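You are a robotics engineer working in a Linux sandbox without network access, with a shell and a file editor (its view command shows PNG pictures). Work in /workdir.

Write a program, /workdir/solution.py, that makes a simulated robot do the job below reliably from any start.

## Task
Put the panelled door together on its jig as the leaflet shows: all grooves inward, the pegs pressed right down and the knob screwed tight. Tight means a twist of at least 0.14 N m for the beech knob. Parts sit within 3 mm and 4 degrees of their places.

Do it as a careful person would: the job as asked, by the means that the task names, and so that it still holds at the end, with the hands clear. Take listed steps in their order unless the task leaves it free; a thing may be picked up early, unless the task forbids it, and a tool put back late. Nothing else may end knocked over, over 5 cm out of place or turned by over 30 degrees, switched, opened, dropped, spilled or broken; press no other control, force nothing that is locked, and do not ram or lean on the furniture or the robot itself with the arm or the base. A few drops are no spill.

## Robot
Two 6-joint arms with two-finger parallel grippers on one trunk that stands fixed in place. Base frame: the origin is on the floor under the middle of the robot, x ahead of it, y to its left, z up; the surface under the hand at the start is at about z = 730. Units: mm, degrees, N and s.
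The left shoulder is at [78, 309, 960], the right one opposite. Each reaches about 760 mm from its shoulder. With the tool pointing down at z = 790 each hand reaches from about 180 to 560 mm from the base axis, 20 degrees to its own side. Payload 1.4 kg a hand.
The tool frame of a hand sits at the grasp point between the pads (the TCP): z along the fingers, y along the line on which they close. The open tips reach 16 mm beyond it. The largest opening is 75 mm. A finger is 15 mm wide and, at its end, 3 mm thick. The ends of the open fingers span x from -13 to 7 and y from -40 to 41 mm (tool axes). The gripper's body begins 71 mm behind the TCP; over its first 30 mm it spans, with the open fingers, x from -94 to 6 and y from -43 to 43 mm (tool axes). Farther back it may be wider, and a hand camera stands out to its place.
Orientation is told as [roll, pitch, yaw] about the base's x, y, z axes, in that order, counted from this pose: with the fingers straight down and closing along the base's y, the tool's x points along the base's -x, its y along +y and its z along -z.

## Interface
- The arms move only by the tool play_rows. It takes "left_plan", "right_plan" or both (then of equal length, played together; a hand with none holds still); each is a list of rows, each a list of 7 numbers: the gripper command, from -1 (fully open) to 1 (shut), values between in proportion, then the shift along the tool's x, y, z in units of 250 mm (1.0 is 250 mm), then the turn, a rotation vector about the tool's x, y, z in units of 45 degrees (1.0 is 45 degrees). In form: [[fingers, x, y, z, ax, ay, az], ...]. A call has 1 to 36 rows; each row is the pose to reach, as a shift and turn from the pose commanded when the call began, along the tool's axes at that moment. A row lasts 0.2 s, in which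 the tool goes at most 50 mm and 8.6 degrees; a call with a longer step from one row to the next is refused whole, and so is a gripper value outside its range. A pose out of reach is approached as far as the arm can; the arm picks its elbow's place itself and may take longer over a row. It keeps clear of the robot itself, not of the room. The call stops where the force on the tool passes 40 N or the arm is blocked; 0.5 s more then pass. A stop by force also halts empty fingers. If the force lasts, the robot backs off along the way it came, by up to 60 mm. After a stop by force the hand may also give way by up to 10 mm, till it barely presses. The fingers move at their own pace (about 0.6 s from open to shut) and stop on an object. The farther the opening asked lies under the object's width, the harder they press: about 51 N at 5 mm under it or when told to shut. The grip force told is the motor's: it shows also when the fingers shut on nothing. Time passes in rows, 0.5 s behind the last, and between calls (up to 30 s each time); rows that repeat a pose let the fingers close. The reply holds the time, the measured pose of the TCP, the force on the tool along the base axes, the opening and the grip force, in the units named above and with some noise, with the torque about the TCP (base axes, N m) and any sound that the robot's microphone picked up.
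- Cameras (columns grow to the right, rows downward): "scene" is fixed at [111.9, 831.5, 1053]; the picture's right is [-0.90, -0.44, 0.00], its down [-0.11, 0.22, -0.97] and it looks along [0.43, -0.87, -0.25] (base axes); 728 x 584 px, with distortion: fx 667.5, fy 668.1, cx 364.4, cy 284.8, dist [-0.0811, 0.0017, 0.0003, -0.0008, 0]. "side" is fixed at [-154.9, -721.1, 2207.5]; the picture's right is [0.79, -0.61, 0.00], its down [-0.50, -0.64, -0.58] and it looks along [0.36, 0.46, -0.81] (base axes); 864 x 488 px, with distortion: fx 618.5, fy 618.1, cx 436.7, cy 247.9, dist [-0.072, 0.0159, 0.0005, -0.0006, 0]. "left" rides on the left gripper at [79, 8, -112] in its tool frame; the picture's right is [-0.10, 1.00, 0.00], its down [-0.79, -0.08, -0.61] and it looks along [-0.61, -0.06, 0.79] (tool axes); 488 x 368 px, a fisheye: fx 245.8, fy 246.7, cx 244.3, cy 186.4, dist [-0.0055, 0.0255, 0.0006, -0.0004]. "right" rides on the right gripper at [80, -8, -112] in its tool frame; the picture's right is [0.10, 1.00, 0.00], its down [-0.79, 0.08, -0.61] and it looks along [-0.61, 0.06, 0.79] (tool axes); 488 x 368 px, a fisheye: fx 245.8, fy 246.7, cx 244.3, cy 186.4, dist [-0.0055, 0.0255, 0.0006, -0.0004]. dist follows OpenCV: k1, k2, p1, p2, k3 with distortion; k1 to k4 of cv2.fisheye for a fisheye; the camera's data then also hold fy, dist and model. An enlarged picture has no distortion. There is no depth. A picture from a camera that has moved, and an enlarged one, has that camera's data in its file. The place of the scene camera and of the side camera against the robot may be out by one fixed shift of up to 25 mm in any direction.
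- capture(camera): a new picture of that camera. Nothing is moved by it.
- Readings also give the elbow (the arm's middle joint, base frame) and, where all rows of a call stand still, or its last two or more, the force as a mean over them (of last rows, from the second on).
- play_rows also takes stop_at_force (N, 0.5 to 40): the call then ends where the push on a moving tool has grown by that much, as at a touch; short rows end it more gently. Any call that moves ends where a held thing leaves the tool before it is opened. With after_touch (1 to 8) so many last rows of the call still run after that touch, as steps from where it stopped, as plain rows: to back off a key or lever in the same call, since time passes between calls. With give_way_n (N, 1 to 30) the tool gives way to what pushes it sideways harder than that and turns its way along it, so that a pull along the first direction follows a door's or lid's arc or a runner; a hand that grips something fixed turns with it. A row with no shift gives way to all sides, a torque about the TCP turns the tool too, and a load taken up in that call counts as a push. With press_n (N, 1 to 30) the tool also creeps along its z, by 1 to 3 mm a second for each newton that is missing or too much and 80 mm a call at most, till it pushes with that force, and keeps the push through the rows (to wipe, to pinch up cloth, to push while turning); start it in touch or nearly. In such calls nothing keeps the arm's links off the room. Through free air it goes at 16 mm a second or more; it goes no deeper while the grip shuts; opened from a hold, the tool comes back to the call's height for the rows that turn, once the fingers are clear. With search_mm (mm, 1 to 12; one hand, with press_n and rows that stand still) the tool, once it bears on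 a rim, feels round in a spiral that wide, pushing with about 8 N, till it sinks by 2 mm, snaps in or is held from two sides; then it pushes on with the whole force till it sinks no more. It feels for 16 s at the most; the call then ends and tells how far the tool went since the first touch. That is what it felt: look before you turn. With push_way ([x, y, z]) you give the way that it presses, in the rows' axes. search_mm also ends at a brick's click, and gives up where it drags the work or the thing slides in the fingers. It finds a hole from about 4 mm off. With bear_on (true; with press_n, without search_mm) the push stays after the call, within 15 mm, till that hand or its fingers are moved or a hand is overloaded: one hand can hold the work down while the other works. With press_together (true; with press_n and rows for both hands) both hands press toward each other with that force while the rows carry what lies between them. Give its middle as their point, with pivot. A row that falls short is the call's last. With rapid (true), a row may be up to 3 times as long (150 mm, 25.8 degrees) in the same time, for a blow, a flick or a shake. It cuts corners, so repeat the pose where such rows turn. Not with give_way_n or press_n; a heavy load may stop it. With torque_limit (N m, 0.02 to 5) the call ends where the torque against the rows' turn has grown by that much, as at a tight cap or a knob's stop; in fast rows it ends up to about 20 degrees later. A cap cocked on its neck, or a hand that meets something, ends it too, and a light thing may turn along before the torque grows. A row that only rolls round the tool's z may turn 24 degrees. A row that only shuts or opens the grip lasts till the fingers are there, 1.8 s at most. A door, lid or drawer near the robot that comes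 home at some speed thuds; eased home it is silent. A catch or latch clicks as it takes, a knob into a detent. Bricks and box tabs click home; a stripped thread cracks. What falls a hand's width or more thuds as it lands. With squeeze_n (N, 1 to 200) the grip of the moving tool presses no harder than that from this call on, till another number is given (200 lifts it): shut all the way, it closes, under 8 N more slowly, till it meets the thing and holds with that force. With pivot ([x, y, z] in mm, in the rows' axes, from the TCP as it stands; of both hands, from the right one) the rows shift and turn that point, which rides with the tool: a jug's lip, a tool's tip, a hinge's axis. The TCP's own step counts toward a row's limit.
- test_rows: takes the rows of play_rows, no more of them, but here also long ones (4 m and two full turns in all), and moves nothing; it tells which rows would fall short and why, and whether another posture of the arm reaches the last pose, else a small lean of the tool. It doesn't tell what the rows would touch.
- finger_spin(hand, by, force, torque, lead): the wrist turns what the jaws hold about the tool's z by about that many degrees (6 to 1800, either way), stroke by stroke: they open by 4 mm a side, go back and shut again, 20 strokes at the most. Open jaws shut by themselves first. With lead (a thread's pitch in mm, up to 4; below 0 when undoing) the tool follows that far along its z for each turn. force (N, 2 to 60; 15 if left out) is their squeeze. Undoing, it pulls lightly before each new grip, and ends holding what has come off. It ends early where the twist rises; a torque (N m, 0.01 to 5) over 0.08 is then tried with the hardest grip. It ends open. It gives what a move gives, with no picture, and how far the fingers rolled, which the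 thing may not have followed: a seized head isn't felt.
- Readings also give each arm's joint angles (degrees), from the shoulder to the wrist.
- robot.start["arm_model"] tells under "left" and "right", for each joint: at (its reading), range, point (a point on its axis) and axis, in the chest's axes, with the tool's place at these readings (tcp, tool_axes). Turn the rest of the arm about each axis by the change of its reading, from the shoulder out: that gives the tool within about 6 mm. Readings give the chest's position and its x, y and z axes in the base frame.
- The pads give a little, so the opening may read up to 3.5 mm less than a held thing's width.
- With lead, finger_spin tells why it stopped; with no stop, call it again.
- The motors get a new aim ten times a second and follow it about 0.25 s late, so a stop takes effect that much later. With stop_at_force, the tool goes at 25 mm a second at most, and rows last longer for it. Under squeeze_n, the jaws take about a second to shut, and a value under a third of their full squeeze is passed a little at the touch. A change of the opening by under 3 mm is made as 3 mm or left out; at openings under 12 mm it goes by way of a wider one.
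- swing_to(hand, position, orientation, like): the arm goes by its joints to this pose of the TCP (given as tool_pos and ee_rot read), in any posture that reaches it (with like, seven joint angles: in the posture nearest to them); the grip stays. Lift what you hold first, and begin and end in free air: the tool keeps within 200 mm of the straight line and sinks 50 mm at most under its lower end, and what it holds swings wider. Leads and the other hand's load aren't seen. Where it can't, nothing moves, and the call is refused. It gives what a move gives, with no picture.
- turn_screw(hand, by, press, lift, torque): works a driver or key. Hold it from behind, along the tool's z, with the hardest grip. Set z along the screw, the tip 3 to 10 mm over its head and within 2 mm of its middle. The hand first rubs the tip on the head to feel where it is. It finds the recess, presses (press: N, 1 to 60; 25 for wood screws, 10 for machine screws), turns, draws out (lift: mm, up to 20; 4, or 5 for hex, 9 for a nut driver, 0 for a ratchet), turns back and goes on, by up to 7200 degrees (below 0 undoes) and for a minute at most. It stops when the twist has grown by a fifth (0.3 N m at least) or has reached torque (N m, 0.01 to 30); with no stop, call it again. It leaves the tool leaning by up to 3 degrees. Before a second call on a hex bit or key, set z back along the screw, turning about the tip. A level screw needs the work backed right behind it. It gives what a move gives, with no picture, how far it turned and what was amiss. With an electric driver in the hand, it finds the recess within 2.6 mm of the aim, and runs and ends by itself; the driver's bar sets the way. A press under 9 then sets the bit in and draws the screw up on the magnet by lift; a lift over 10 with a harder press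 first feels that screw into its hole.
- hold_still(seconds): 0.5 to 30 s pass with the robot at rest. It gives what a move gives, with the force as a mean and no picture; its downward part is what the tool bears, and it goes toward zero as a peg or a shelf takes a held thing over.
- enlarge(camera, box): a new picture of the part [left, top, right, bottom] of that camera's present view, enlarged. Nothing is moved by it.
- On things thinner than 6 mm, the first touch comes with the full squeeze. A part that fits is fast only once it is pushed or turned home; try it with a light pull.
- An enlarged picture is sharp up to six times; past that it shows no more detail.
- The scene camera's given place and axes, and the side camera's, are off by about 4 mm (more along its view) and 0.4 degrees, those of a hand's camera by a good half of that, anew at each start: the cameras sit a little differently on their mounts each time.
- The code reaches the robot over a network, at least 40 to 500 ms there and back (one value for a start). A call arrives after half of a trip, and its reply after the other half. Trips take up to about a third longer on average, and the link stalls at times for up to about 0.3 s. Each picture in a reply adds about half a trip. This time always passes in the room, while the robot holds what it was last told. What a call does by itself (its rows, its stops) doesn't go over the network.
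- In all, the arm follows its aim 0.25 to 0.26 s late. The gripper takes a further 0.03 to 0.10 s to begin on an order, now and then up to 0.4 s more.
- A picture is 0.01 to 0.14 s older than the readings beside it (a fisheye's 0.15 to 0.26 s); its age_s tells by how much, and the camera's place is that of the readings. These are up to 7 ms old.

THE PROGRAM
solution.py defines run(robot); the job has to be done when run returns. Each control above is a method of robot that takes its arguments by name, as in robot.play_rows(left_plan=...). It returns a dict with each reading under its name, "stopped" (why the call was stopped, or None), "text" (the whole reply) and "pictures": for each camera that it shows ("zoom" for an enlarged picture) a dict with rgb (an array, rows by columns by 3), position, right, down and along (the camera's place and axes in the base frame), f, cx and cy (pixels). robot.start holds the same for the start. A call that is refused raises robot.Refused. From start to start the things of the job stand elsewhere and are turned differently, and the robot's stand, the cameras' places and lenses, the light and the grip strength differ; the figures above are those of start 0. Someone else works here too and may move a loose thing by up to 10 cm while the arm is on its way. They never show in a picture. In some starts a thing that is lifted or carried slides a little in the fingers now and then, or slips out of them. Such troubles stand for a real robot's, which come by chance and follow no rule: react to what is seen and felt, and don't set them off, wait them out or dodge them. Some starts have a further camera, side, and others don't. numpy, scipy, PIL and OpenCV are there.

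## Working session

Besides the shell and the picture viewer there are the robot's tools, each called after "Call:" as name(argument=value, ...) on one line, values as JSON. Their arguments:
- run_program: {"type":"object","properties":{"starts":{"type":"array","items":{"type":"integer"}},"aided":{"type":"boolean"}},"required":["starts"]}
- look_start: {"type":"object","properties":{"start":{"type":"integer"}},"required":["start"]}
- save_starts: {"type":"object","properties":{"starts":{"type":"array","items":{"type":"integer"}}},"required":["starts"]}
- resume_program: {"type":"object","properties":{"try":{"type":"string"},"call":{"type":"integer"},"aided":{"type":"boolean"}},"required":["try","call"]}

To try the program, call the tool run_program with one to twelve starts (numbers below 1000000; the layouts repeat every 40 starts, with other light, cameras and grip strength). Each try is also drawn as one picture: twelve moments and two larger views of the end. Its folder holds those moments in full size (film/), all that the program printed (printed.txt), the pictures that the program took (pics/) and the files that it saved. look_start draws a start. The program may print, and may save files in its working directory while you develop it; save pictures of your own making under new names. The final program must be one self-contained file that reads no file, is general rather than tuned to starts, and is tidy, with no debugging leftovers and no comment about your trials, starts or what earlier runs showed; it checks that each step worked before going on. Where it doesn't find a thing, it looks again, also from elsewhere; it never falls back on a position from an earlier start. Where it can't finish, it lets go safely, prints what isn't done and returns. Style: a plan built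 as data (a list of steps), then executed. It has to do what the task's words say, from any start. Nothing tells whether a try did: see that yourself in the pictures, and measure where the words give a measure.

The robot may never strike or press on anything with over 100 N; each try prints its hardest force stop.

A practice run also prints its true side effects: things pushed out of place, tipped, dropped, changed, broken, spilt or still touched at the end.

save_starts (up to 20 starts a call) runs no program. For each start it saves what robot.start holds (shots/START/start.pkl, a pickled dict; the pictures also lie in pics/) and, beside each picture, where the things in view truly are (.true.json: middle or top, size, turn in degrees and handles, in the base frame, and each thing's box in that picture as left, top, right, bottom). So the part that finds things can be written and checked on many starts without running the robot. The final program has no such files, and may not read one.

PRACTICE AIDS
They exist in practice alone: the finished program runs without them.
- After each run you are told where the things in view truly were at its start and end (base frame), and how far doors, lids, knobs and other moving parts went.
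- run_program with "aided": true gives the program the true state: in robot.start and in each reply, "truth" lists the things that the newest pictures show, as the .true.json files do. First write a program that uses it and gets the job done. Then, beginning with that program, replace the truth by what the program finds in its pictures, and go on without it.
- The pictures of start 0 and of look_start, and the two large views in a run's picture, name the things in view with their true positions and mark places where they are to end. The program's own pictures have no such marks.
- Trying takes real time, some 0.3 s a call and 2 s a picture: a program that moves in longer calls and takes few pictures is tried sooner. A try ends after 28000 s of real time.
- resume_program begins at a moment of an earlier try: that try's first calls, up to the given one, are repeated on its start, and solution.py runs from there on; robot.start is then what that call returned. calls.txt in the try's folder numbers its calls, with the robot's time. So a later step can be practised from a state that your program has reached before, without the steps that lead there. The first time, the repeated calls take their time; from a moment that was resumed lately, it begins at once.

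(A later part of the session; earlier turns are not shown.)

View /tmp/s.png

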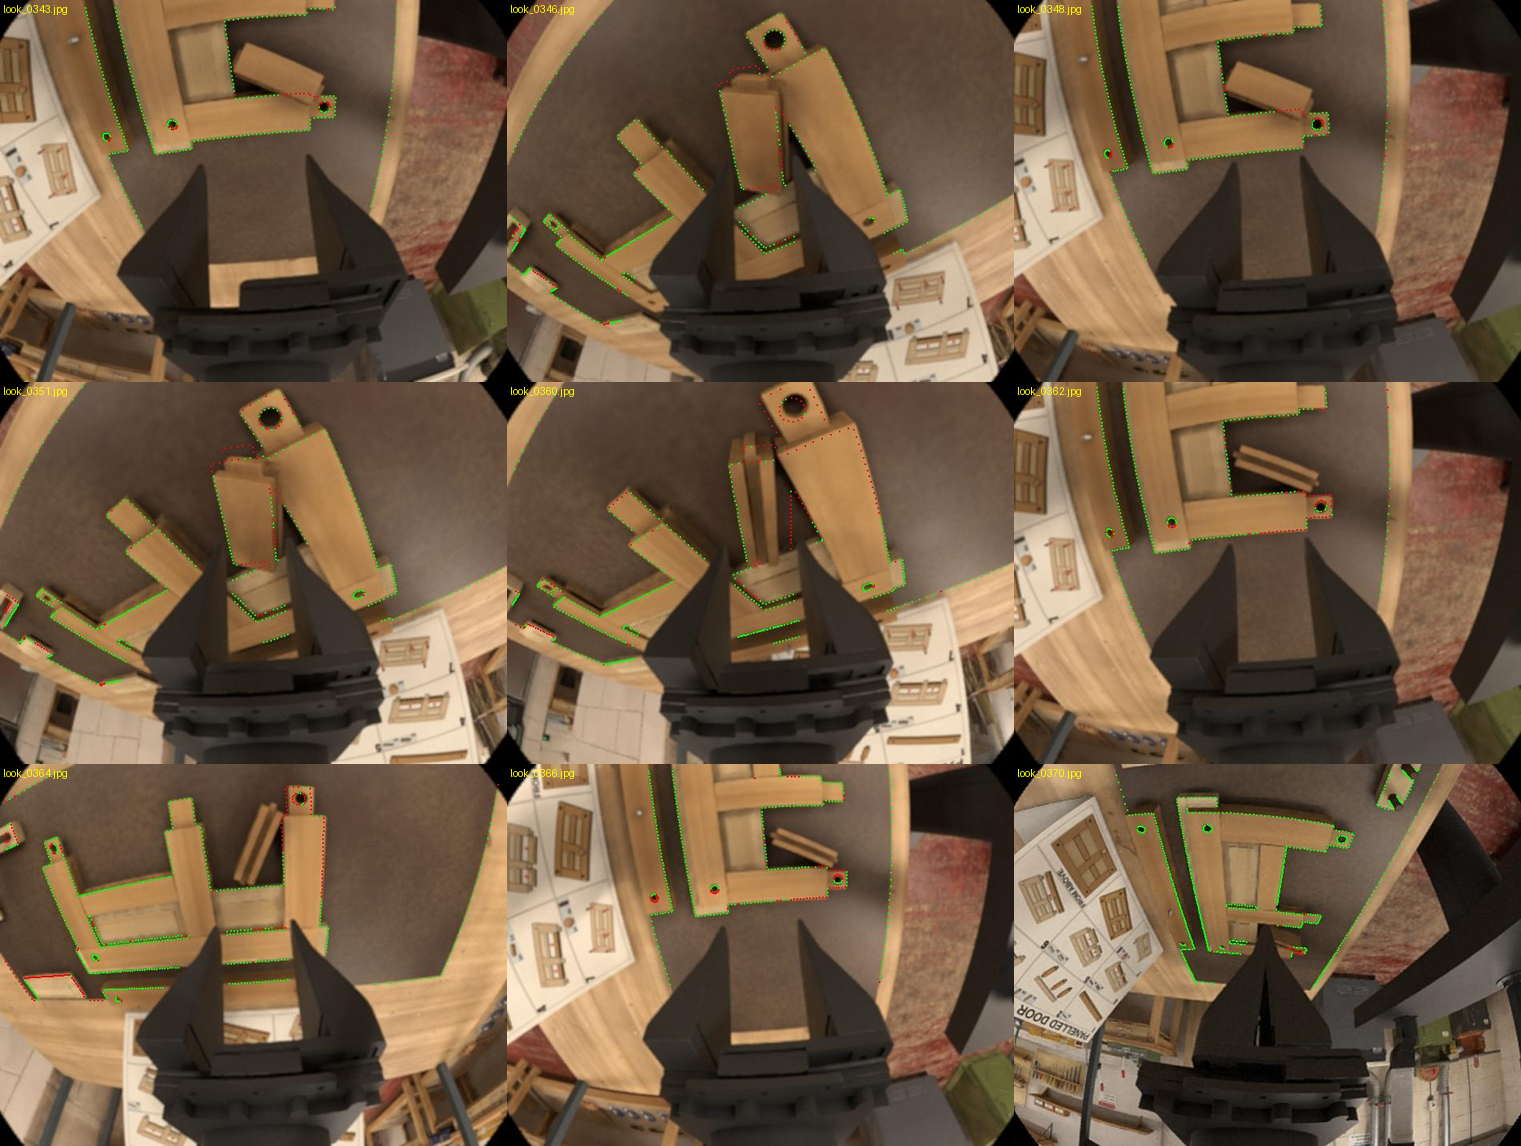

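```bash
cd /workdir; wc -l dev/src/*.py dev/core.py; cat solution.py; ls dev/bak; cat dev/src/4_filter.py
```

```text
   144 dev/src/1_geometry.py
   151 dev/src/2_shapes.py
   337 dev/src/3_vision.py
   479 dev/src/4_filter.py
   302 dev/src/5_arm.py
   230 dev/src/6_grasp.py
   664 dev/src/7_job.py
    39 dev/src/8_plan.py
  2346 dev/core.py
  4692 total
import sys;sys.path.insert(0,'/workdir/dev')
from drops import *
import drops
def run(robot):
    r=tap(robot,278);job=load('/workdir/runs/055_start327/snap_278.pkl',r);rng=np.random.default_rng(6);core.TRIES=5;drops.B=(485,5)
    try:
        for k in (8,9,10):
            a=PLAN[k][2];goal=flat(*a['goal']);st=[moved(goal,x-goal[0,3]) for x in (a['entry'],a['let_go'])]
            t=job.choose(a['kind'],goal,st)
            for _ in range(5):
                toss(job,t,st,rng,box=(-80,70,-150,150),z=34,spin=60);refind(r,job,t)
            job.attempt(*PLAN[k])
    except Trouble as e: say('TROUBLE',e)
    finally: snap(job);job.finish();finish()
a
b
c
d
e
f
g
h
i
j
k

# ------------------------------------------------------------------ what is known of the world

LYING, PILED = (1, 1, 0, 0, 0, 1), (1, 1, 0.5, 1, 0.5, 1)    # how a thing can move that lies flat, or on other things
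BASE_ERRORS = (15, 15, 3, 0.05, 0.05, 1.5)    # of the first guess at the board, in mm and degrees
JOINT_TYPICAL = np.array([10, 30, 85, 65, 90, 0], float)
# Spread of each joint's error in degrees: offset, gain, sag, slow drift and play.
JOINT_ERRORS = np.array([[2.2] * 6, [0.5] * 6, [0, 0.6, 0.6, 0.6, 0.3, 0], [0.12] * 6, [0.04, 0.04, 0.04, 0.08, 0.08, 0.1]])


def point_rows(twists, point):
    """How a point moves with each of these twists about the origin."""
    return twists[:3] + np.cross(twists[3:].T, point).T


def either_way(shape, poses):
    """These poses, and the same turned end for end if that makes a difference."""
    return [T @ flat(0, 0, turn) for T in poses for turn in range(0, shape.period, 180)]


def piled(T):
    return abs(T[2, 3]) > 2.5 or T[2, 2] < 0.999


class Frame:
    """A pose that the filter estimates."""

    def __init__(self, T):
        self.T, self.index = T, None

    def pose(self):
        return self.T

    def shift(self, d):
        self.T = self.T @ pose(d[:3], d[3:])


class Thing(Frame):
    """A part or a fixture. While a hand holds it, T is its pose in that hand's tool frame."""

    def __init__(self, kind, T):
        super().__init__(T)
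        self.kind = kind
        self.hand = self.goal = None
        self.fixed = self.lost = False
        self.trail = []    # the poses from which it may have fallen
        self.misses = []    # the arm and the tilt of each grasp that missed it

    @property
    def shape(self):
        return SHAPES[self.kind]

    def tumbled(self):
        """Whether it is a peg or the knob that is lost and may have fallen over."""
        return self.lost and self.shape.round and bool(self.trail)

    def pose(self):
        return self.T if self.hand is None else self.hand.pose() @ self.T

    def jacobian(self, size):
        A = np.zeros((6, size)) if self.hand is None else self.hand.jacobian(size)
        A[:, self.index] += adjoint(self.pose())
        return A


class ArmModel:
    """Where an arm's tool and camera truly are, given its joint readings."""

    def __init__(self, world, side, tool, camera):
        self.world, self.side = world, side
        self.shoulder = pose((60, 300 * side, 960))
        self.root = world.add(Frame(self.shoulder), [8] * 3 + [0.15] * 3)
        self.mount = world.add(Frame(inv(tool) @ camera), [2.0] * 3 + [0.25] * 3)
        self.errors, self.index = np.zeros_like(JOINT_ERRORS), None
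        world.add(self, JOINT_ERRORS.ravel())
        self.q, self.gap, self.tool = inverse(side, moved(TOOL_DOWN, 400, 300 * side, 850)), 75.0, None
        rows = point_rows(self.jacobian(len(world.P)), self.pose()[:3, 3])
        rows[:, world.base.index] = 0
        world.measure(rows, np.zeros(3), 2.5)    # mid-reach the fingertips are near their readings, whatever the angles' errors
        self.q, self.tool = inverse(side, tool), None

    def shift(self, d):
        self.errors = self.errors + d.reshape(-1, 6)
        self.tool = None

    def basis(self, q):
        T, points, axes = chain(self.side, q)
        lever = np.cross(apply(T, (-44, 0, -110)) - points, (0, 0, -1))
        sag = (lever * axes).sum(1) / 300 - (0, 1.2, 0.8, 0, 0, 0)
        return np.array([np.ones(6), (q - JOINT_TYPICAL) / 100, sag, np.ones(6), np.ones(6)])

    def stand(self):
        return self.world.base.T @ self.root.T @ inv(self.shoulder)

    def joint_errors(self, q):
        return (self.errors * self.basis(q)).sum(0)

    def pose_at(self, q):
        return self.stand() @ forward(self.side, q + self.joint_errors(q))

    def pose(self):
        if self.tool is None:
            self.tool = self.pose_at(self.q)
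        return self.tool

    def camera(self):
        return self.pose() @ self.mount.T

    def joints_for(self, T):
        """The joint readings at which the tool is truly at T, or None."""
        q = inverse(self.side, inv(self.stand()) @ T)
        return None if q is None else q - self.joint_errors(q - self.errors[0])

    def jacobian(self, size):
        A, stand, basis = np.zeros((6, size)), self.stand(), self.basis(self.q)
        _, points, axes = chain(self.side, self.q + (self.errors * basis).sum(0))
        axes = axes @ stand[:3, :3].T * RAD
        twists = np.c_[np.cross(apply(stand, points), axes), axes].T
        A[:, self.index] = np.tile(twists, len(basis)) * basis.ravel()
        A[:, self.world.base.index] = adjoint(self.world.base.T)
        A[:, self.root.index] = adjoint(self.world.base.T @ self.root.T)
        return A

    def camera_jacobian(self, size):
        A = self.jacobian(size)
        A[:, self.mount.index] += adjoint(self.camera())
        return A

    def set_reading(self, tool):
        q = inverse(self.side, tool)
        if q is not None:
            travel = np.abs(q - self.q).sum()
            for row, length in ((3, 80.0), (4, 1.0)):
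                keep = math.exp(-travel / length)
                self.errors[row] *= keep
                self.world.blur(self.index[6 * row:6 * row + 6], JOINT_ERRORS[row] * math.sqrt(1 - keep ** 2), keep)
            self.q, self.tool = q, None


class World:
    """A Kalman filter over the robot's stand, the arms' errors and the poses of all things."""

    def __init__(self):
        self.blocks, self.things, self.P = [], [], np.zeros((0, 0))
        self.random, self.heard = np.random.default_rng(0), ""
        self.base = self.add(Frame(np.eye(4)), BASE_ERRORS)
        self.board, self.jig = self.add_thing("board", np.eye(4), 0), self.add_thing("jig", np.eye(4), 0)
        self.board.fixed = self.jig.fixed = True
        self.base.shape = SHAPES["pedestal's cover"]

    def add(self, item, sigma):
        size, sigma = len(self.P), np.asarray(sigma, float)
        item.index = np.arange(size, size + len(sigma))
        self.P = np.pad(self.P, (0, len(sigma)))
        self.P[item.index, item.index] = sigma ** 2
        self.blocks.append(item)
        return item

    def add_thing(self, kind, T, sigma):
        self.things.append(self.add(Thing(kind, T), np.multiply(sigma, LYING)))
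        return self.things[-1]

    def blur(self, index, sigma, keep=1.0):
        """Add uncertainty: a sigma for each of these states, or a matrix whose columns are ways in which they change together."""
        ways = sigma if np.ndim(sigma) == 2 else np.diag(sigma)
        self.P[index] *= keep
        self.P[:, index] *= keep
        self.P[np.ix_(index, index)] += ways @ ways.T

    def put(self, thing, T, sigma, hand=None):
        """Start a thing's estimate afresh at T."""
        thing.hand, thing.lost, thing.trail = hand, False, []
        thing.T = T if hand is None else inv(hand.pose()) @ T
        self.blur(thing.index, sigma, 0.0)

    def found_at(self, thing, T, mm=1.5):
        self.put(thing, T, np.multiply(mm, PILED if piled(T) else LYING))

    def let_fall(self, thing, since):
        """A held thing has left the fingers on its way from since: it lies about there if it was down already, else it is lost."""
        T = thing.pose()
        way = np.linalg.norm(T[:2, 3] - since[:2, 3])
        trail = [T] + blend(T, since, 1 + int(way / 11))[:11]
        self.put(thing, flat(*trail[len(trail) // 2][:2, 3], yaw_of(T)), np.multiply(4, LYING))
        if max(T[2, 3], since[2, 3]) > 5 or thing.shape.round:
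            thing.lost, thing.trail = True, trail

    def attach(self, thing, hand, turn):
        """From now on the thing rides with this hand; its frame is turned by turn, which leaves its looks the same."""
        size, T = len(self.P), thing.pose() @ turn
        F = np.eye(size)
        F[thing.index] = np.linalg.solve(adjoint(T), thing.jacobian(size) - hand.jacobian(size))
        thing.hand, thing.T, self.P = hand, inv(hand.pose()) @ T, F @ self.P @ F.T

    def disturb(self, thing, mm):
        """A lying thing may have been pushed by about this much. Pushes that nobody saw don't add up without end."""
        scale = np.multiply((1, 1, 0, 0, 0, min(100 / thing.shape.length, 2)), LYING)
        left = ((1 + 1.2 * mm) * scale) ** 2 - self.P[thing.index, thing.index]
        self.blur(thing.index, np.sqrt(left.clip(0, (mm * scale) ** 2)))

    def shift(self, d):
        for item in self.blocks:
            item.shift(d[item.index])

    def measure(self, rows, misses, sigma):
        gain = self.P @ rows.T @ np.linalg.inv(rows @ self.P @ rows.T + sigma ** 2 * np.eye(len(rows)))
        self.shift(gain @ misses)
        self.P = self.P - gain @ rows @ self.P

    def rests_at(self, thing, z):
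        """Take in that the thing's bottom was felt to be at this height."""
        place = thing.pose()[:3, 3]
        self.measure(point_rows(thing.jacobian(len(self.P)), place)[2:], [z - place[2]], 0.3)

    def known(self):
        return [thing for thing in self.things if not thing.lost]

    def solids(self, *but):
        """Shape and pose of all that is known to lie about."""
        return [(t.shape, t.T) for t in self.known() if t.hand is None and t not in but]

    def align(self, edges, A, P):
        """Search widely for the twist A x that lays these edges on the picture; give x and what is left of P."""
        lever = np.array([1, 1, 1, 200, 200, 200])[:, None]
        variance, axes = np.linalg.eigh((lever * A) @ P @ (lever * A).T)
        change = P @ (lever * A).T @ axes / np.sqrt(variance.clip(1e-6))    # of x, for one sigma along each axis
        lines = [e.linearise() for e in edges]
        J = np.concatenate([line[1] for line in lines]) @ A @ change
        width = np.percentile(np.linalg.norm(J, axis=1), 80)
        if width < 0.7:
            return np.zeros(len(P)), P
        reach = round(min(3.5 * width + 2, 45))
        rise = np.concatenate([e.view.edge_profiles(line[0], e.normals, reach, e.walnut)[1] for e, line in zip(edges, lines)])
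        rise = (rise / max(np.percentile(rise.max(1), 60), 5)).clip(0, 1) ** 2
        keep = self.random.permutation(len(J))[:350]
        J, rise, best = J[keep], rise[keep], np.zeros((1, 6))
        for jitter in (1.1, 0.5, 0.25, 0.12, 0.06, 0.03):
            blur = max(0.4 * jitter * width, 0.6)
            wide = cv2.dilate(rise, np.ones((1, 2 * int(2 * blur) + 1), np.uint8))
            wide = np.pad(cv2.GaussianBlur(wide, (0, 1), 2 * blur), ((0, 0), (1, 1)))
            trials = np.r_[best, best[np.arange(1500) % len(best)] + jitter * self.random.normal(size=(1500, 6))]
            column = (2 * (trials @ J.T + reach) + 1.5).clip(0, wide.shape[1] - 1).astype(int)
            score = wide[np.arange(len(J)), column].sum(1) * 40 / (len(J) + 20) - 0.25 * (trials ** 2).sum(1)
            best = trials[np.argsort(-score)[:40]]
        return change @ best[0], P - change @ change.T

    def normal_equations(self, arm, edges, scale):
        """Information and gradient of the robust edge fit."""
        size = len(self.P)
        eye, H, b = arm.camera_jacobian(size), np.zeros((size, size)), np.zeros(size)
        for e in edges:
            px, J, per_mm = e.linearise()
            miss = (px * e.normals).sum(1) - e.found
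            noise = np.hypot(0.3, 0.25 * per_mm) * np.where(e.sharp, 1, 2.5)
            weight = (e.strength / e.view.contrast).clip(0, 1) ** 2 / (1 + (miss / (scale * noise)) ** 2) ** 2
            weight /= noise ** 2 * (2 + len(miss) / 25)
            A = e.body.jacobian(size) - eye
            H += A.T @ (J.T @ (J * weight[:, None])) @ A
            b += A.T @ (J.T @ (weight * miss))
        return H, b

    def fit(self, arm, views, offset=(0, 0)):
        """Take in one look of an arm's camera. The search starts offset by so many mm. Gives each thing's agreement."""
        size, things, wide = len(self.P), self.known(), views[0]
        for view in views:
            view.free[:] = 1
            view.hide_gripper(arm.mount.T, arm.gap)

        def gather(view):
            fingers = finger_edges(view, things, arm) if arm.gap > 74 else []
            return expected_edges(view, things + [self.base], things), fingers

        def advance(step):
            self.shift(step)
            total[:] += step
            for view in views:
                view.camera = arm.camera()

        total, P = np.zeros(size), self.P
        A = arm.camera_jacobian(size)[:2]
        advance(P @ A.T @ np.linalg.solve(A @ P @ A.T, offset))
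        edges, fingers = gather(wide)
        groups = [([e for e in edges if e.body.hand is None], self.board)] + [([e], e.body) for e in fingers + edges]
        for group, body in groups:
            if sum(len(e.points) for e in group) >= 8:
                step, P = self.align(group, body.jacobian(size) - arm.camera_jacobian(size), P)
                advance(step)
        H = np.zeros((size, size))
        for used, reach, scales in ((views[:1], 4, (6, 4, 3)), (views, 3, (4, 3, 2.5)), (views, 2, (2.5, 2.5))):
            edges = [e for view in used for e in sum(gather(view), [])]
            for e in edges:
                e.search(round(max(reach, 0.6 * reach * e.view.f[0] / wide.f[0])))
            for view in used:
                view.contrast = max(6, 0.5 * np.percentile(np.concatenate([[0]] + [e.strength for e in edges if e.view is view]), 70))
            for scale in scales:
                H, b = self.normal_equations(arm, edges, scale)
                advance(self.P @ np.linalg.solve(np.eye(size) + H @ self.P, H @ total - b) - total)
        P = self.P @ np.linalg.inv(np.eye(size) + H @ self.P)
        self.P = (P + P.T) / 2
        return {thing: Agreement([e for e in edges if e.body is thing]) for thing in self.things}

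    def first_fit(self, arm, views):
        """Fit an arm's first look, searching from several offsets. Tells whether the jig was recognised."""
        before, results = self.save(), []
        for offset in itertools.product((0, -30, 30), (0, -40, 40)):
            fits = self.fit(arm, views, offset)
            results.append((sum(fit.hits - 0.5 * fit.count for fit in fits.values()), offset))
            self.restore(before)
        fits = self.fit(arm, views, max(results)[1])
        found = fits[self.jig].count > 30 and fits[self.jig].share > 0.8 and fits[self.board].hits > 35
        if not found:
            self.restore(before)
        return found

    def fit_widely(self, arm, views):
        """Fit a look. Where much of it disagrees, the arm may be farther off its readings than was thought."""
        def score(fits):
            return np.array([sum(fit.score for t, fit in fits.items() if t.hand is None and t.fixed >= fixed) for fixed in (0, 1)])

        before = self.save()
        fits = self.fit(arm, views)
        hits, count = np.sum([(fit.hits, fit.count) for t, fit in fits.items() if t.hand is None and t is not self.board], 0)
        if count - hits > 12 + 0.08 * count:
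            after = self.save()
            self.restore(before)
            self.blur(arm.index[18:24], [0.8] * 6)
            wider = self.fit(arm, views)
            if (score(wider) - score(fits) > (15 + 0.06 * count, -5)).all():
                return wider
            self.restore(after)
        return fits

    def take_in(self, arm, views):
        """Fit a look; things that don't fit where they were get a wider search, or are given up as lost."""
        before = self.save()
        fits = self.fit_widely(arm, views)
        doubtful = [t for t, fit in fits.items() if fit.poor and not t.fixed and t.hand is None and t.kind != "peg"]
        if doubtful:
            found = {t: self.settle(t, views, t.T, piled(t.T)) for t in doubtful}
            self.restore(before)
            for thing, (fit, T) in found.items():
                if fit.good and fit.hits > fits[thing].hits:
                    self.found_at(thing, T)
                elif fits[thing].share < 0.3 and fits[thing].count > 40:
                    thing.lost = True
            fits = self.fit_widely(arm, views)
        return fits

    def save(self):
        return self.P.copy(), [dict(vars(item)) for item in self.blocks]

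    def restore(self, saved):
        self.P = saved[0].copy()
        for item, fields in zip(self.blocks, saved[1]):
            vars(item).update(fields)

    def settle(self, thing, views, T, on_top=False):
        """Try a thing near pose T, maybe on top of others, in views whose cameras are known; gives the agreement and the pose."""
        trial = Thing(thing.kind, T)
        things = [t for t in self.known() if t is not thing] + [trial]
        for spread in (5, 2.5, 1) if on_top else (4, 1):
            if on_top:
                trial.T = resting(trial.shape, trial.T, self.solids(thing))
            edges = [e for view in views for e in expected_edges(view, things + [self.base], [trial])]
            if edges:
                sigma = np.multiply((spread, spread, 2, 2, 2, spread * 100 / max(trial.shape.length, 100)), PILED if piled(trial.T) else LYING)
                trial.shift(self.align(edges, adjoint(trial.T), np.diag(sigma ** 2))[0])
        for e in edges:
            e.search(3)
        return Agreement(edges), trial.T

    def check_ends(self, thing, views):
        """Turn a lying thing end for end if it fits these views better so."""
        (same, _), (turned, T) = (self.settle(thing, views, thing.T @ flat(0, 0, turn), piled(thing.T)) for turn in (0, 180))
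        if turned.good and turned.score > same.score + 15 and turned.share > same.share:
            self.found_at(thing, T)

    def agreement(self, views, *wanted):
        """How well these things, as they are believed to be, agree with the views."""
        things = self.known() + [thing for thing in wanted if thing not in self.things]
        edges = [e for view in views for e in expected_edges(view, things + [self.base], wanted)]
        for e in edges:
            e.search(round(3 * e.view.f[0] / views[0].f[0]))
        return Agreement(edges)

    def find_board(self, views):
        """A first guess at the board: a dark rectangle on the light table."""
        grid, self.base.T = level_grid((160, 800), (-650, 650), 750, 5), np.eye(4)
        _, T = best_match(plan_map(views, grid, [self.base]), grid, 480, range(-20, 21, 2), board_zones)
        self.base.T = inv(moved(T, z=750))
        self.blur(self.base.index, BASE_ERRORS, 0.0)
        self.shift(np.zeros(len(self.P)))    # the arms' poses follow

    def find_lost(self, views, thorough):
        """Search these views for the things that are lost, the largest first.

        A thing has to show all its sides. A thorough search asks for less, and also tries it on top of others.
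        """
        grid = level_grid((-200, 200), (-430, 430), 15, 2)
        image = plan_map(views, grid, [self.base], footprint(self.board.shape, flat(0, 0), grid, -6))
        for thing in 2 * sorted(self.things, key=lambda t: (t.lost, -t.shape.length * t.shape.width)):
            if thing.lost:
                guesses = either_way(thing.shape, likely_places(thing.shape, image, grid))
                results = [self.settle(thing, views, T) for T in guesses]
                results = [(fit, T) for fit, T in results if fit.good and fit.sides > 2 + (thing.shape.length < 300)]
                if results:
                    self.found_at(thing, max(results, key=lambda r: r[0].share)[1])
                elif thorough:
                    self.find_awkward(thing, views, guesses)
                    thorough = False
            if not thing.lost and thing is not self.board and thing.hand is None:
                image[footprint(thing.shape, thing.T, grid, 3)] = -0.3

    def find_turned(self, thing, views):
        """Look for a peg or the knob that was let fall: in a hole, or standing or on its side on the board or the door.

        It is found once it shows plainly in two views. Tells whether it shows in the last one, and thing.T then tells where.
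        """
        name, solids = thing.kind.split()[-1], self.solids(self.board)
        holes = [flat(x, y, 0, 2) for x, y in PEG_RACK] + [moved(thing.goal, z=z) for z in (4, 12) if thing.goal is not None]
        trials = [(Thing(name, T), 0.4) for T in holes if name == "peg"]
        for kind, ground in itertools.product([kind for kind in SHAPES if kind.endswith(name)], (0, 20)):
            shape = SHAPES[kind]
            grid = level_grid((-200, 200), (-430, 430), ground + shape.height / 2, 2)
            image = plan_map(views[-1:], grid, [self.base], footprint(self.board.shape, flat(0, 0), grid, -2), name == "peg")
            for other, U in solids:
                image[footprint(other, U, grid, 3) & (other.tone == shape.tone)] = -0.3
            for T, on_top in itertools.product(likely_places(shape, image, grid), {True, ground > 0}):
                _, T = self.settle(Thing(kind, T), views, T, on_top)
                free = min(distances(other, U, apply(T, [(0, 0, 5)]))[0] for other, U in solids) > 3
                if free and T[2, 3] > -3 and (shape.fallen or tilt_of(T) < 10):
                    trials.append((Thing(kind, T), 0.75))

        def score(trial, part, view):
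            """Nothing unless that part of its outline is in sight and agrees."""
            fit, outline = self.agreement([view], trial), round_outline(trial.shape, apply(inv(trial.T), view.camera[:3, 3]))[0]
            return max(fit.score, 0) * (fit.good and fit.count > part * len(outline))

        results = [([score(trial, part, view) for view in views], trial) for trial, part in trials
                   if all(math.dist(trial.T[:2, 3], U[:2, 3]) > 9 for other, U in solids if other.round)]
        scores, trial = max(results, key=lambda r: (r[0][-1] > 0, min(r[0]) > 0, sum(r[0])), default=([0], None))
        if len(scores) > 1 and min(scores) > 0:
            thing.kind = trial.kind
            self.found_at(thing, trial.T, 2)
        elif scores[-1] > 0:
            thing.T = trial.T
        return scores[-1] > 0

    def find_awkward(self, thing, views, guesses):
        """Look for a thing that lies against others, on them or over the board's edge: with it the pictures make more sense."""
        raised = guesses + thing.trail + either_way(thing.shape, outlined_places(thing.shape, views, self.known(), [self.base]))
        results = [self.settle(thing, views, T) for T in guesses] + [self.settle(thing, views, T, True) for T in raised]
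        results = sorted((r for r in results if r[0].good and r[0].sides > 1), key=lambda r: -r[0].score)[:5]
        without = self.agreement(views, *self.known()).score
        gains = [(self.agreement(views, *self.known(), Thing(thing.kind, T)).score - without, T) for _, T in results]
        gain, T = max(gains, key=lambda r: r[0], default=(0, None))
        if gain > 20 * len(views):
            self.found_at(thing, T, 2)


class Agreement:
    """How well a thing's expected edges were found: in all, and on the worst of the sides in sight."""

    def __init__(self, edges):
        hits, side = [np.zeros(0, bool)], [np.zeros(0, int)]
        for e in edges:
            px, J, per_mm = e.linearise()
            near = np.abs((px * e.normals).sum(1) - e.found) < np.where(e.sharp, 0.5, 2.0) + 0.7 * per_mm
            x, y = (J[:, :3] @ e.body.pose()[:3, :2]).T
            hits.append(near & (e.strength > 0.35 * e.view.contrast))
            side.append(np.where(np.abs(x) > np.abs(y), x > 0, 2 + (y > 0)))
        hits, side = np.concatenate(hits), np.concatenate(side)
        shares = [hits[side == k].mean() for k in range(4) if (side == k).sum() >= 5]
        self.count, self.hits, self.sides = len(hits), hits.sum(), len(shares)
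        self.share, self.score = self.hits / max(self.count, 1), self.hits - 1.5 * (self.count - self.hits)
        self.worst = min(shares, default=self.share)
        self.good = self.count >= 15 and self.share > 0.7 and self.worst > (0.35 if self.share < 0.85 else 0.2)
        self.poor = self.count >= 25 and (self.share < 0.6 or self.worst < 0.2)
```

```bash
cd /workdir; cat dev/src/1_geometry.py dev/src/2_shapes.py dev/src/8_plan.py
```

```text
"""Assemble the panelled door on its jig.

All places are told in the frame of the jig board: origin in the middle of its top, x toward the
fence, z up; units are mm, degrees and N. The hand cameras fit models of the parts to the edges in
their pictures. One Kalman filter keeps the parts' poses and the arms' errors together, so every
look also calibrates the arm that took it. PLAN, at the end, lists the leaflet's steps.
"""
import contextlib
import functools
import itertools
import math

import cv2
import numpy as np
from scipy.optimize import linprog

# ------------------------------------------------------------------ geometry and kinematics

RAD = math.pi / 180
TOOL_DOWN = np.diag([-1.0, 1.0, -1.0, 1.0])
JOINT_LIMITS = np.array([[-148, 173], [-88, 118], [2, 175], [-88, 88], [2, 178], [-118, 118]], float)
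JOINT_HOME = np.array([0, 0, 90, 90, 90, 0], float)


def pose(place=(0, 0, 0), turn=(0, 0, 0)):
    """The 4 x 4 pose with this place and rotation vector."""
    T = np.eye(4)
    T[:3, :3] = cv2.Rodrigues(np.asarray(turn, float) * RAD)[0]
    T[:3, 3] = place
    return T


def flat(x, y, yaw=0.0, z=0.0):
    return pose((x, y, z), (0, 0, yaw))


def inv(T):
    out = np.eye(4)
    out[:3, :3] = T[:3, :3].T
    out[:3, 3] = -T[:3, :3].T @ T[:3, 3]
    return out


def apply(T, points):
    return np.asarray(points, float) @ T[:3, :3].T + T[:3, 3]


def moved(T, x=0.0, y=0.0, z=0.0):
    out = T.copy()
    out[:3, 3] += (x, y, z)
    return out


def turn_of(T):
    return cv2.Rodrigues(np.ascontiguousarray(T[:3, :3]))[0].ravel() / RAD


def yaw_of(T):
    return math.atan2(T[1, 0] - T[0, 1], T[0, 0] + T[1, 1]) / RAD


def tilt_of(T):
    return math.acos(np.clip(T[2, 2], -1, 1)) / RAD


def wrap(angle, period=360.0):
    return (angle + period / 2) % period - period / 2


def unit(v):
    return v / (np.linalg.norm(v, axis=-1, keepdims=True) + 1e-12)


def blend(A, B, count):
    """Poses on the straight way from A (left out) to B."""
    turn = turn_of(inv(A) @ B)
    out = []
    for s in np.arange(1, count + 1) / count:
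        T = A @ pose(turn=turn * s)
        T[:3, 3] = A[:3, 3] + s * (B[:3, 3] - A[:3, 3])
        out.append(T)
    return out


def adjoint(T):
    """Maps a small motion of frame T in its own axes (mm, degrees) to a twist about the origin."""
    R = T[:3, :3]
    out = np.zeros((6, 6))
    out[:3, :3] = R
    out[:3, 3:] = np.cross(T[:3, 3], R.T).T * RAD
    out[3:, 3:] = R * RAD
    return out


def from_reading(place, angles):
    roll, pitch, yaw = angles
    return flat(place[0], place[1], yaw, place[2]) @ pose(turn=(0, pitch, 0)) @ pose(turn=(roll, 0, 0)) @ TOOL_DOWN


def to_reading(T):
    R = T @ TOOL_DOWN
    angles = math.atan2(R[2, 1], R[2, 2]), -math.asin(R[2, 0]), math.atan2(R[1, 0], R[0, 0])
    return T[:3, 3].tolist(), [a / RAD for a in angles]


def chain(side, q):
    """Tool pose, joint points and joint axes of an arm (side 1 is the left one) in the base frame."""
    points = np.array([[60, 0, 960], [80, 0, 960], [80, 0, 1224], [325, 0, 1284], [325, 0, 1210], [325, 0, 1210]], float)
    axes = np.array([[0, 0, -side], [0, 1, 0], [0, 1, 0], [0, 1, 0], [side, 0, 0], [0, 0, side]], float)
    T = pose((0, 300 * side, 0))
    for i in range(6):
        step = pose(turn=axes[i] * (q[i] - JOINT_HOME[i]))
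        step[:3, 3] = points[i] - step[:3, :3] @ points[i]
        points[i], axes[i] = apply(T, points[i]), T[:3, :3] @ axes[i]
        T = T @ step
    return T @ moved(TOOL_DOWN, 281, 0, 1043.7), points, axes


def forward(side, q):
    return chain(side, q)[0]


def inverse(side, T):
    """Joint angles for a tool pose in the base frame, or None beyond the arm's length."""
    x, z = T[:3, 0], T[:3, 2]
    wrist = T[:3, 3] - 166.3 * z - 44 * x - (60, 300 * side, 960)
    swing = math.atan2(wrist[1], wrist[0])
    out = np.array([math.cos(swing), math.sin(swing), 0])
    across = np.array([-out[1], out[0], 0])
    lean, pitch = math.asin(max(-1, min(1, z @ across))), math.atan2(-(z @ out), -z[2])
    r, h = math.hypot(wrist[0], wrist[1]) + 74 * math.sin(pitch) - 20, wrist[2] + 74 * math.cos(pitch)
    upper, fore = 264, math.hypot(245, 60)
    cosine = (r * r + h * h - upper ** 2 - fore ** 2) / (2 * upper * fore)
    if abs(cosine) > 1:
        return None
    bend = math.acos(cosine)
    shoulder = math.atan2(r, h) - math.atan2(fore * math.sin(bend), upper + fore * math.cos(bend))
    elbow = bend + math.atan2(60, 245)
    x0 = -out * math.cos(pitch) + (0, 0, math.sin(pitch))
    y0 = (across - z * math.sin(lean)) / math.cos(lean)
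    roll = math.atan2(x @ y0, x @ x0)
    return np.array([-side * swing, shoulder, elbow, pitch - shoulder - elbow + math.pi,
                     math.pi / 2 + side * lean, -side * roll]) / RAD


# ------------------------------------------------------------------ the parts and the gripper

DARK, SIDE, TOP, UNSURE = 0, 1, 2, -9    # how light a face looks


def ring(radius, z, count=16, x=0.0, y=0.0):
    a = np.arange(count) * 2 * math.pi / count
    return np.c_[x + radius * np.cos(a), y + radius * np.sin(a), np.full(count, float(z))]


class Shape:
    """A union of boxes (x0, x1, y0, y1, z0, z1, tone of the sides, tone of the top), long along x.

    Holes are (x, y, z, radius). It looks the same again after a turn by period.
    """
    round, fallen, tone = False, False, TOP

    def __init__(self, boxes, holes=(), period=180, step=4.0):
        table = np.array(boxes, float)
        self.boxes, self.tones = table[:, :6].reshape(-1, 3, 2), table[:, 6:].astype(int)
        self.bounds = np.stack([self.boxes[:, :, 0].min(0), self.boxes[:, :, 1].max(0)], 1)
        self.length, self.width, self.height = self.bounds[:, 1] - self.bounds[:, 0]
        self.holes, self.period = holes, period
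        self.weight = 6e-6 * np.diff(self.boxes).prod(1).sum()
        self.edges, self.edge_ways = self.sample_edges(step)

    def contains(self, points):
        p = points[:, None, :]
        return ((p > self.boxes[:, :, 0]) & (p < self.boxes[:, :, 1])).all(2).any(1)

    def sample_edges(self, step):
        """Points on the outer edges of the union, with the direction of each edge."""
        points, ways = [], []
        for box, axis in itertools.product(self.boxes, range(3)):
            a, b = (axis + 1) % 3, (axis + 2) % 3
            count = max(1, int((box[axis, 1] - box[axis, 0]) / step))
            for i, j in itertools.product((0, 1), repeat=2):
                p = np.zeros((count, 3))
                p[:, axis] = np.linspace(*box[axis], 2 * count + 1)[1::2]
                p[:, a], p[:, b] = box[a, i], box[b, j]
                around = [0.1 * (s * np.eye(3)[a] + t * np.eye(3)[b]) for s in (-1, 1) for t in (-1, 1)]
                p = p[sum(self.contains(p + d).astype(int) for d in around) == 1]
                points.append(p)
                ways.append(np.tile(np.eye(3)[axis], (len(p), 1)))
        return np.concatenate(points), np.concatenate(ways)


class Turned(Shape):
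    """A turned part with this profile of (radius, z) and maybe a waist: standing, or fallen along x."""
    round = True

    def __init__(self, profile, tone, waist=-1, fallen=False):
        radius, length = np.max(profile, 0)
        if fallen:
            super().__init__([block(length / 2, radius, 0, 2 * radius, UNSURE, UNSURE)])
        else:
            super().__init__([block(radius, radius, 0, length, UNSURE, UNSURE)], period=15)
        skin = np.concatenate([ring(r, z, 48) for r, z in profile])
        self.axis = pose((-length / 2, 0, radius), (0, 90, 0)) if fallen else np.eye(4)
        self.skin, self.head, self.tone, self.fallen = apply(self.axis, skin), skin[:, 2] > waist, tone, fallen
        self.topples = math.atan2(profile[0][0], length / 2) / RAD    # the lean from which it no longer stands up


def block(x, y, z0, z1, side=SIDE, top=TOP):
    """A box; a single number for x or y is a half width."""
    x, y = ((-v, v) if np.isscalar(v) else sorted(v) for v in (x, y))
    return (*x, *y, z0, z1, side, top)


def grooved(length, width, core, top=19.7):
    return [block(length, width, 0, 6.4, top=UNSURE), block(length, core, 6.4, 13.5, UNSURE), block(length, width, 13.5, top)]


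def stile(groove_side):
    boxes = grooved(160, 19, (12 * groove_side, -19 * groove_side), 20)
    boxes += [block((150.5 * end, 160 * end), 19, 6.4, 13.5) for end in (-1, 1)]
    if groove_side < 0:
        boxes.append(block((STUD - 3, STUD + 3), 3, 20, 32, UNSURE, UNSURE))
    return Shape(boxes, [(x, 3 * groove_side, 20, 5.2) for x in (-PEG_Y, PEG_Y)], period=360)


def muntin(length):
    return Shape(grooved(length, 14.85, 8.3, 19.5) + [block(length + 5, 8.3, 7.8, 12.35)], step=3)


def panel(length):
    return Shape([block(length - 6.2, 21.6, 0, 7.8, UNSURE), block(length, 27.73, 7.8, 12.4),
                  block(length - 12, 16, 12.4, 18, TOP)])


def distances(shape, T, points):
    """Signed distance of each point to a shape at pose T."""
    p = apply(inv(T), points)[:, None]
    beyond = np.maximum(shape.boxes[:, :, 0] - p, p - shape.boxes[:, :, 1])
    return (np.linalg.norm(np.maximum(beyond, 0), axis=2) + np.minimum(beyond.max(2), 0)).min(1)


def resting(shape, T, things):
    """The pose in which a shape comes to rest when it is let down at T on these things, given as (shape, pose)."""
    T = flat(T[0, 3], T[1, 3], yaw_of(T))
    sole = np.array([(x, y, box[2, 0]) for box in shape.boxes for x, y in itertools.product(
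        *(np.linspace(low + 2, high - 2, 2 + int((high - low) / 7)) for low, high in box[:2]))])
    ground = np.full(len(sole), -20.0)
    for other, U in things:
        p = apply(inv(U) @ T, sole)[:, :2]
        over = ((p[:, None] > other.boxes[:, :2, 0]) & (p[:, None] < other.boxes[:, :2, 1])).all(2)
        ground = np.maximum(ground, np.where(over, other.boxes[:, 2, 1], -np.inf).max(1) + U[2, 3] + p @ U[2, :2])
    plane = np.c_[np.ones(len(sole)), sole[:, :2]]
    roll = 0 if shape.fallen else 0.7
    z, along, across = linprog((1, 0, 0), -plane, sole[:, 2] - ground, bounds=[(None, None), (-0.7, 0.7), (-roll, roll)]).x
    return T @ pose((0, 0, z), np.degrees(np.arctan((across, -along, 0))))


STUD, PEG_Y, PEG_HOME, TENON_END, TENON_SPOT = 26.0, 138.0, 3.0, 89.7, (-79.0, 0.0)
PEG = [(3.85, 0), (5, 1.6), (5, 32.4), (3.85, 34)]
KNOB = [(10, 0), (10, 2.5), (9, 11.5), (13, 13.7), (15, 17), (15, 24), (13, 27.6), (8, 29.6), (1, 30)]
PEG_RACK = [(-128, -205 - 38 * i) for i in range(4)]
SHAPES = {
    "board": Shape([block(173, 400, -20, 0, TOP, DARK)], step=10),
    "jig": Shape([block((89, 100), 174, 0, 11.8), block((55, 89), (160.7, 174), 0, 11.8),
                  block((55, 89), (-160.7, -174), 0, 11.8), block((-142, -114), (-333.3, -191), 0, 14.4)]),
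    "pedestal": Shape([block((-70, 163), 432, 790, 853, UNSURE, UNSURE)], step=500),
    "pedestal's cover": Shape([block((-70, 166), 435, 790, 855, UNSURE, UNSURE)], step=500),    # what it may hide from a camera
    "hinge stile": stile(1),
    "knob stile": stile(-1),
    "end rail": Shape(grooved(61.85, 19.95, (-19.95, 13)) + [block(TENON_END, (-9.6, 13.6), 7.8, 12.35)],
                      [(x, 2, 12.35, 5.9) for x in (-78.1, 78.1)], period=360),
    "middle rail": Shape(grooved(61.85, 17.9, 11) + [block(TENON_END, 11.6, 7.8, 12.35)]),
    "long muntin": muntin(63.7),
    "short muntin": muntin(37.7),
    "long panel": panel(68.63),
    "short panel": panel(42.66),
    "peg": Turned(PEG, DARK),
    "knob": Turned(KNOB, TOP, 7),
    "fallen peg": Turned(PEG, DARK, fallen=True),
}

# Cross-sections of a finger from its tip back: tool z, the span in tool x, the thickness.
FINGER = np.array([[16, -2, 7, 2.5], [8, -10, 7, 4.5], [0, -18, 7, 6], [-19, -35, 7, 10.5],
                   [-35, -55, 7, 17], [-45, -90, 8, 25], [-52, -94, 8, 28], [-60, -94, 8, 28]])
TIP = 16.0
# The two outlines of an open finger that meet at its tip, as the hand's camera sees them.
FINGER_OUTLINES = [((-7, 37.3, 10), (-24, 37.9, -7)), ((7, 40, 13), (7, 43.1, -4))]


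def finger_corners(gap, sign):
    """The four corners of each cross-section of one finger, in the tool frame."""
    return np.array([[(x, sign * (gap / 2 + y), z) for x in (back, front) for y in (0, thick)]
                     for z, back, front, thick in FINGER])



# ------------------------------------------------------------------ the plan

# Each step: what it does, the method, and the method's arguments. Goals are (x, y, yaw) on the board.
PLAN = [
    ("finding the jig", Job.find_jig, {}),
    ("finding the parts", Job.search, {}),
    ("right end rail", Job.slide_in, dict(kind="end rail", goal=(-11.5, -140, 0), entry=-43, let_go=-11.5)),
    ("middle rail", Job.slide_in, dict(kind="middle rail", goal=(-11.5, 26, 0), entry=-43, let_go=-11.5)),
    ("left end rail", Job.slide_in, dict(kind="end rail", goal=(-11.5, 140, 180), entry=-43, let_go=-11.5)),
    ("first short panel", Job.slide_in, dict(kind="short panel", goal=(27, 82, 90), entry=-106, let_go=9)),
    ("first long panel", Job.slide_in, dict(kind="long panel", goal=(27, -56, 90), entry=-106, let_go=9)),
    ("long muntin", Job.slide_in, dict(kind="long muntin", goal=(-11.5, -56, 90), entry=-93, let_go=-30)),
    ("short muntin", Job.slide_in, dict(kind="short muntin", goal=(-11.5, 82, 90), entry=-93, let_go=-30)),
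    ("second short panel", Job.slide_in, dict(kind="short panel", goal=(-50, 82, 90), entry=-106, let_go=-68)),
    ("second long panel", Job.slide_in, dict(kind="long panel", goal=(-50, -56, 90), entry=-106, let_go=-68)),
    ("knob stile", Job.slide_in, dict(kind="knob stile", goal=(-92.5, 0, 90), entry=-124, let_go=-92.5, tolerance=1.0)),
    ("left peg of the knob stile", Job.press_peg, dict(stile="knob stile", hole=1)),
    ("left peg of the hinge stile", Job.press_peg, dict(stile="hinge stile", hole=1)),
    ("right peg of the knob stile", Job.press_peg, dict(stile="knob stile", hole=0)),
    ("right peg of the hinge stile", Job.press_peg, dict(stile="hinge stile", hole=0)),
    ("knob on its stud", Job.set_knob, {}),
    ("knob screwed tight", Job.screw_knob, {}),
    ("squaring the door", Job.square_door, {}),
    ("check of the door", Job.check_door, {}),
]


def run(robot):
    job, todo = Job(robot), list(PLAN)
    try:
        while todo:
            job.attempt(*todo[0])
            todo.pop(0)
        print("The door is put together.")
    except (Trouble, robot.Refused) as trouble:
        print(f"Stopped: {trouble}. Not done: {'; '.join(name for name, _, _ in todo)}.")
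    job.finish()
```

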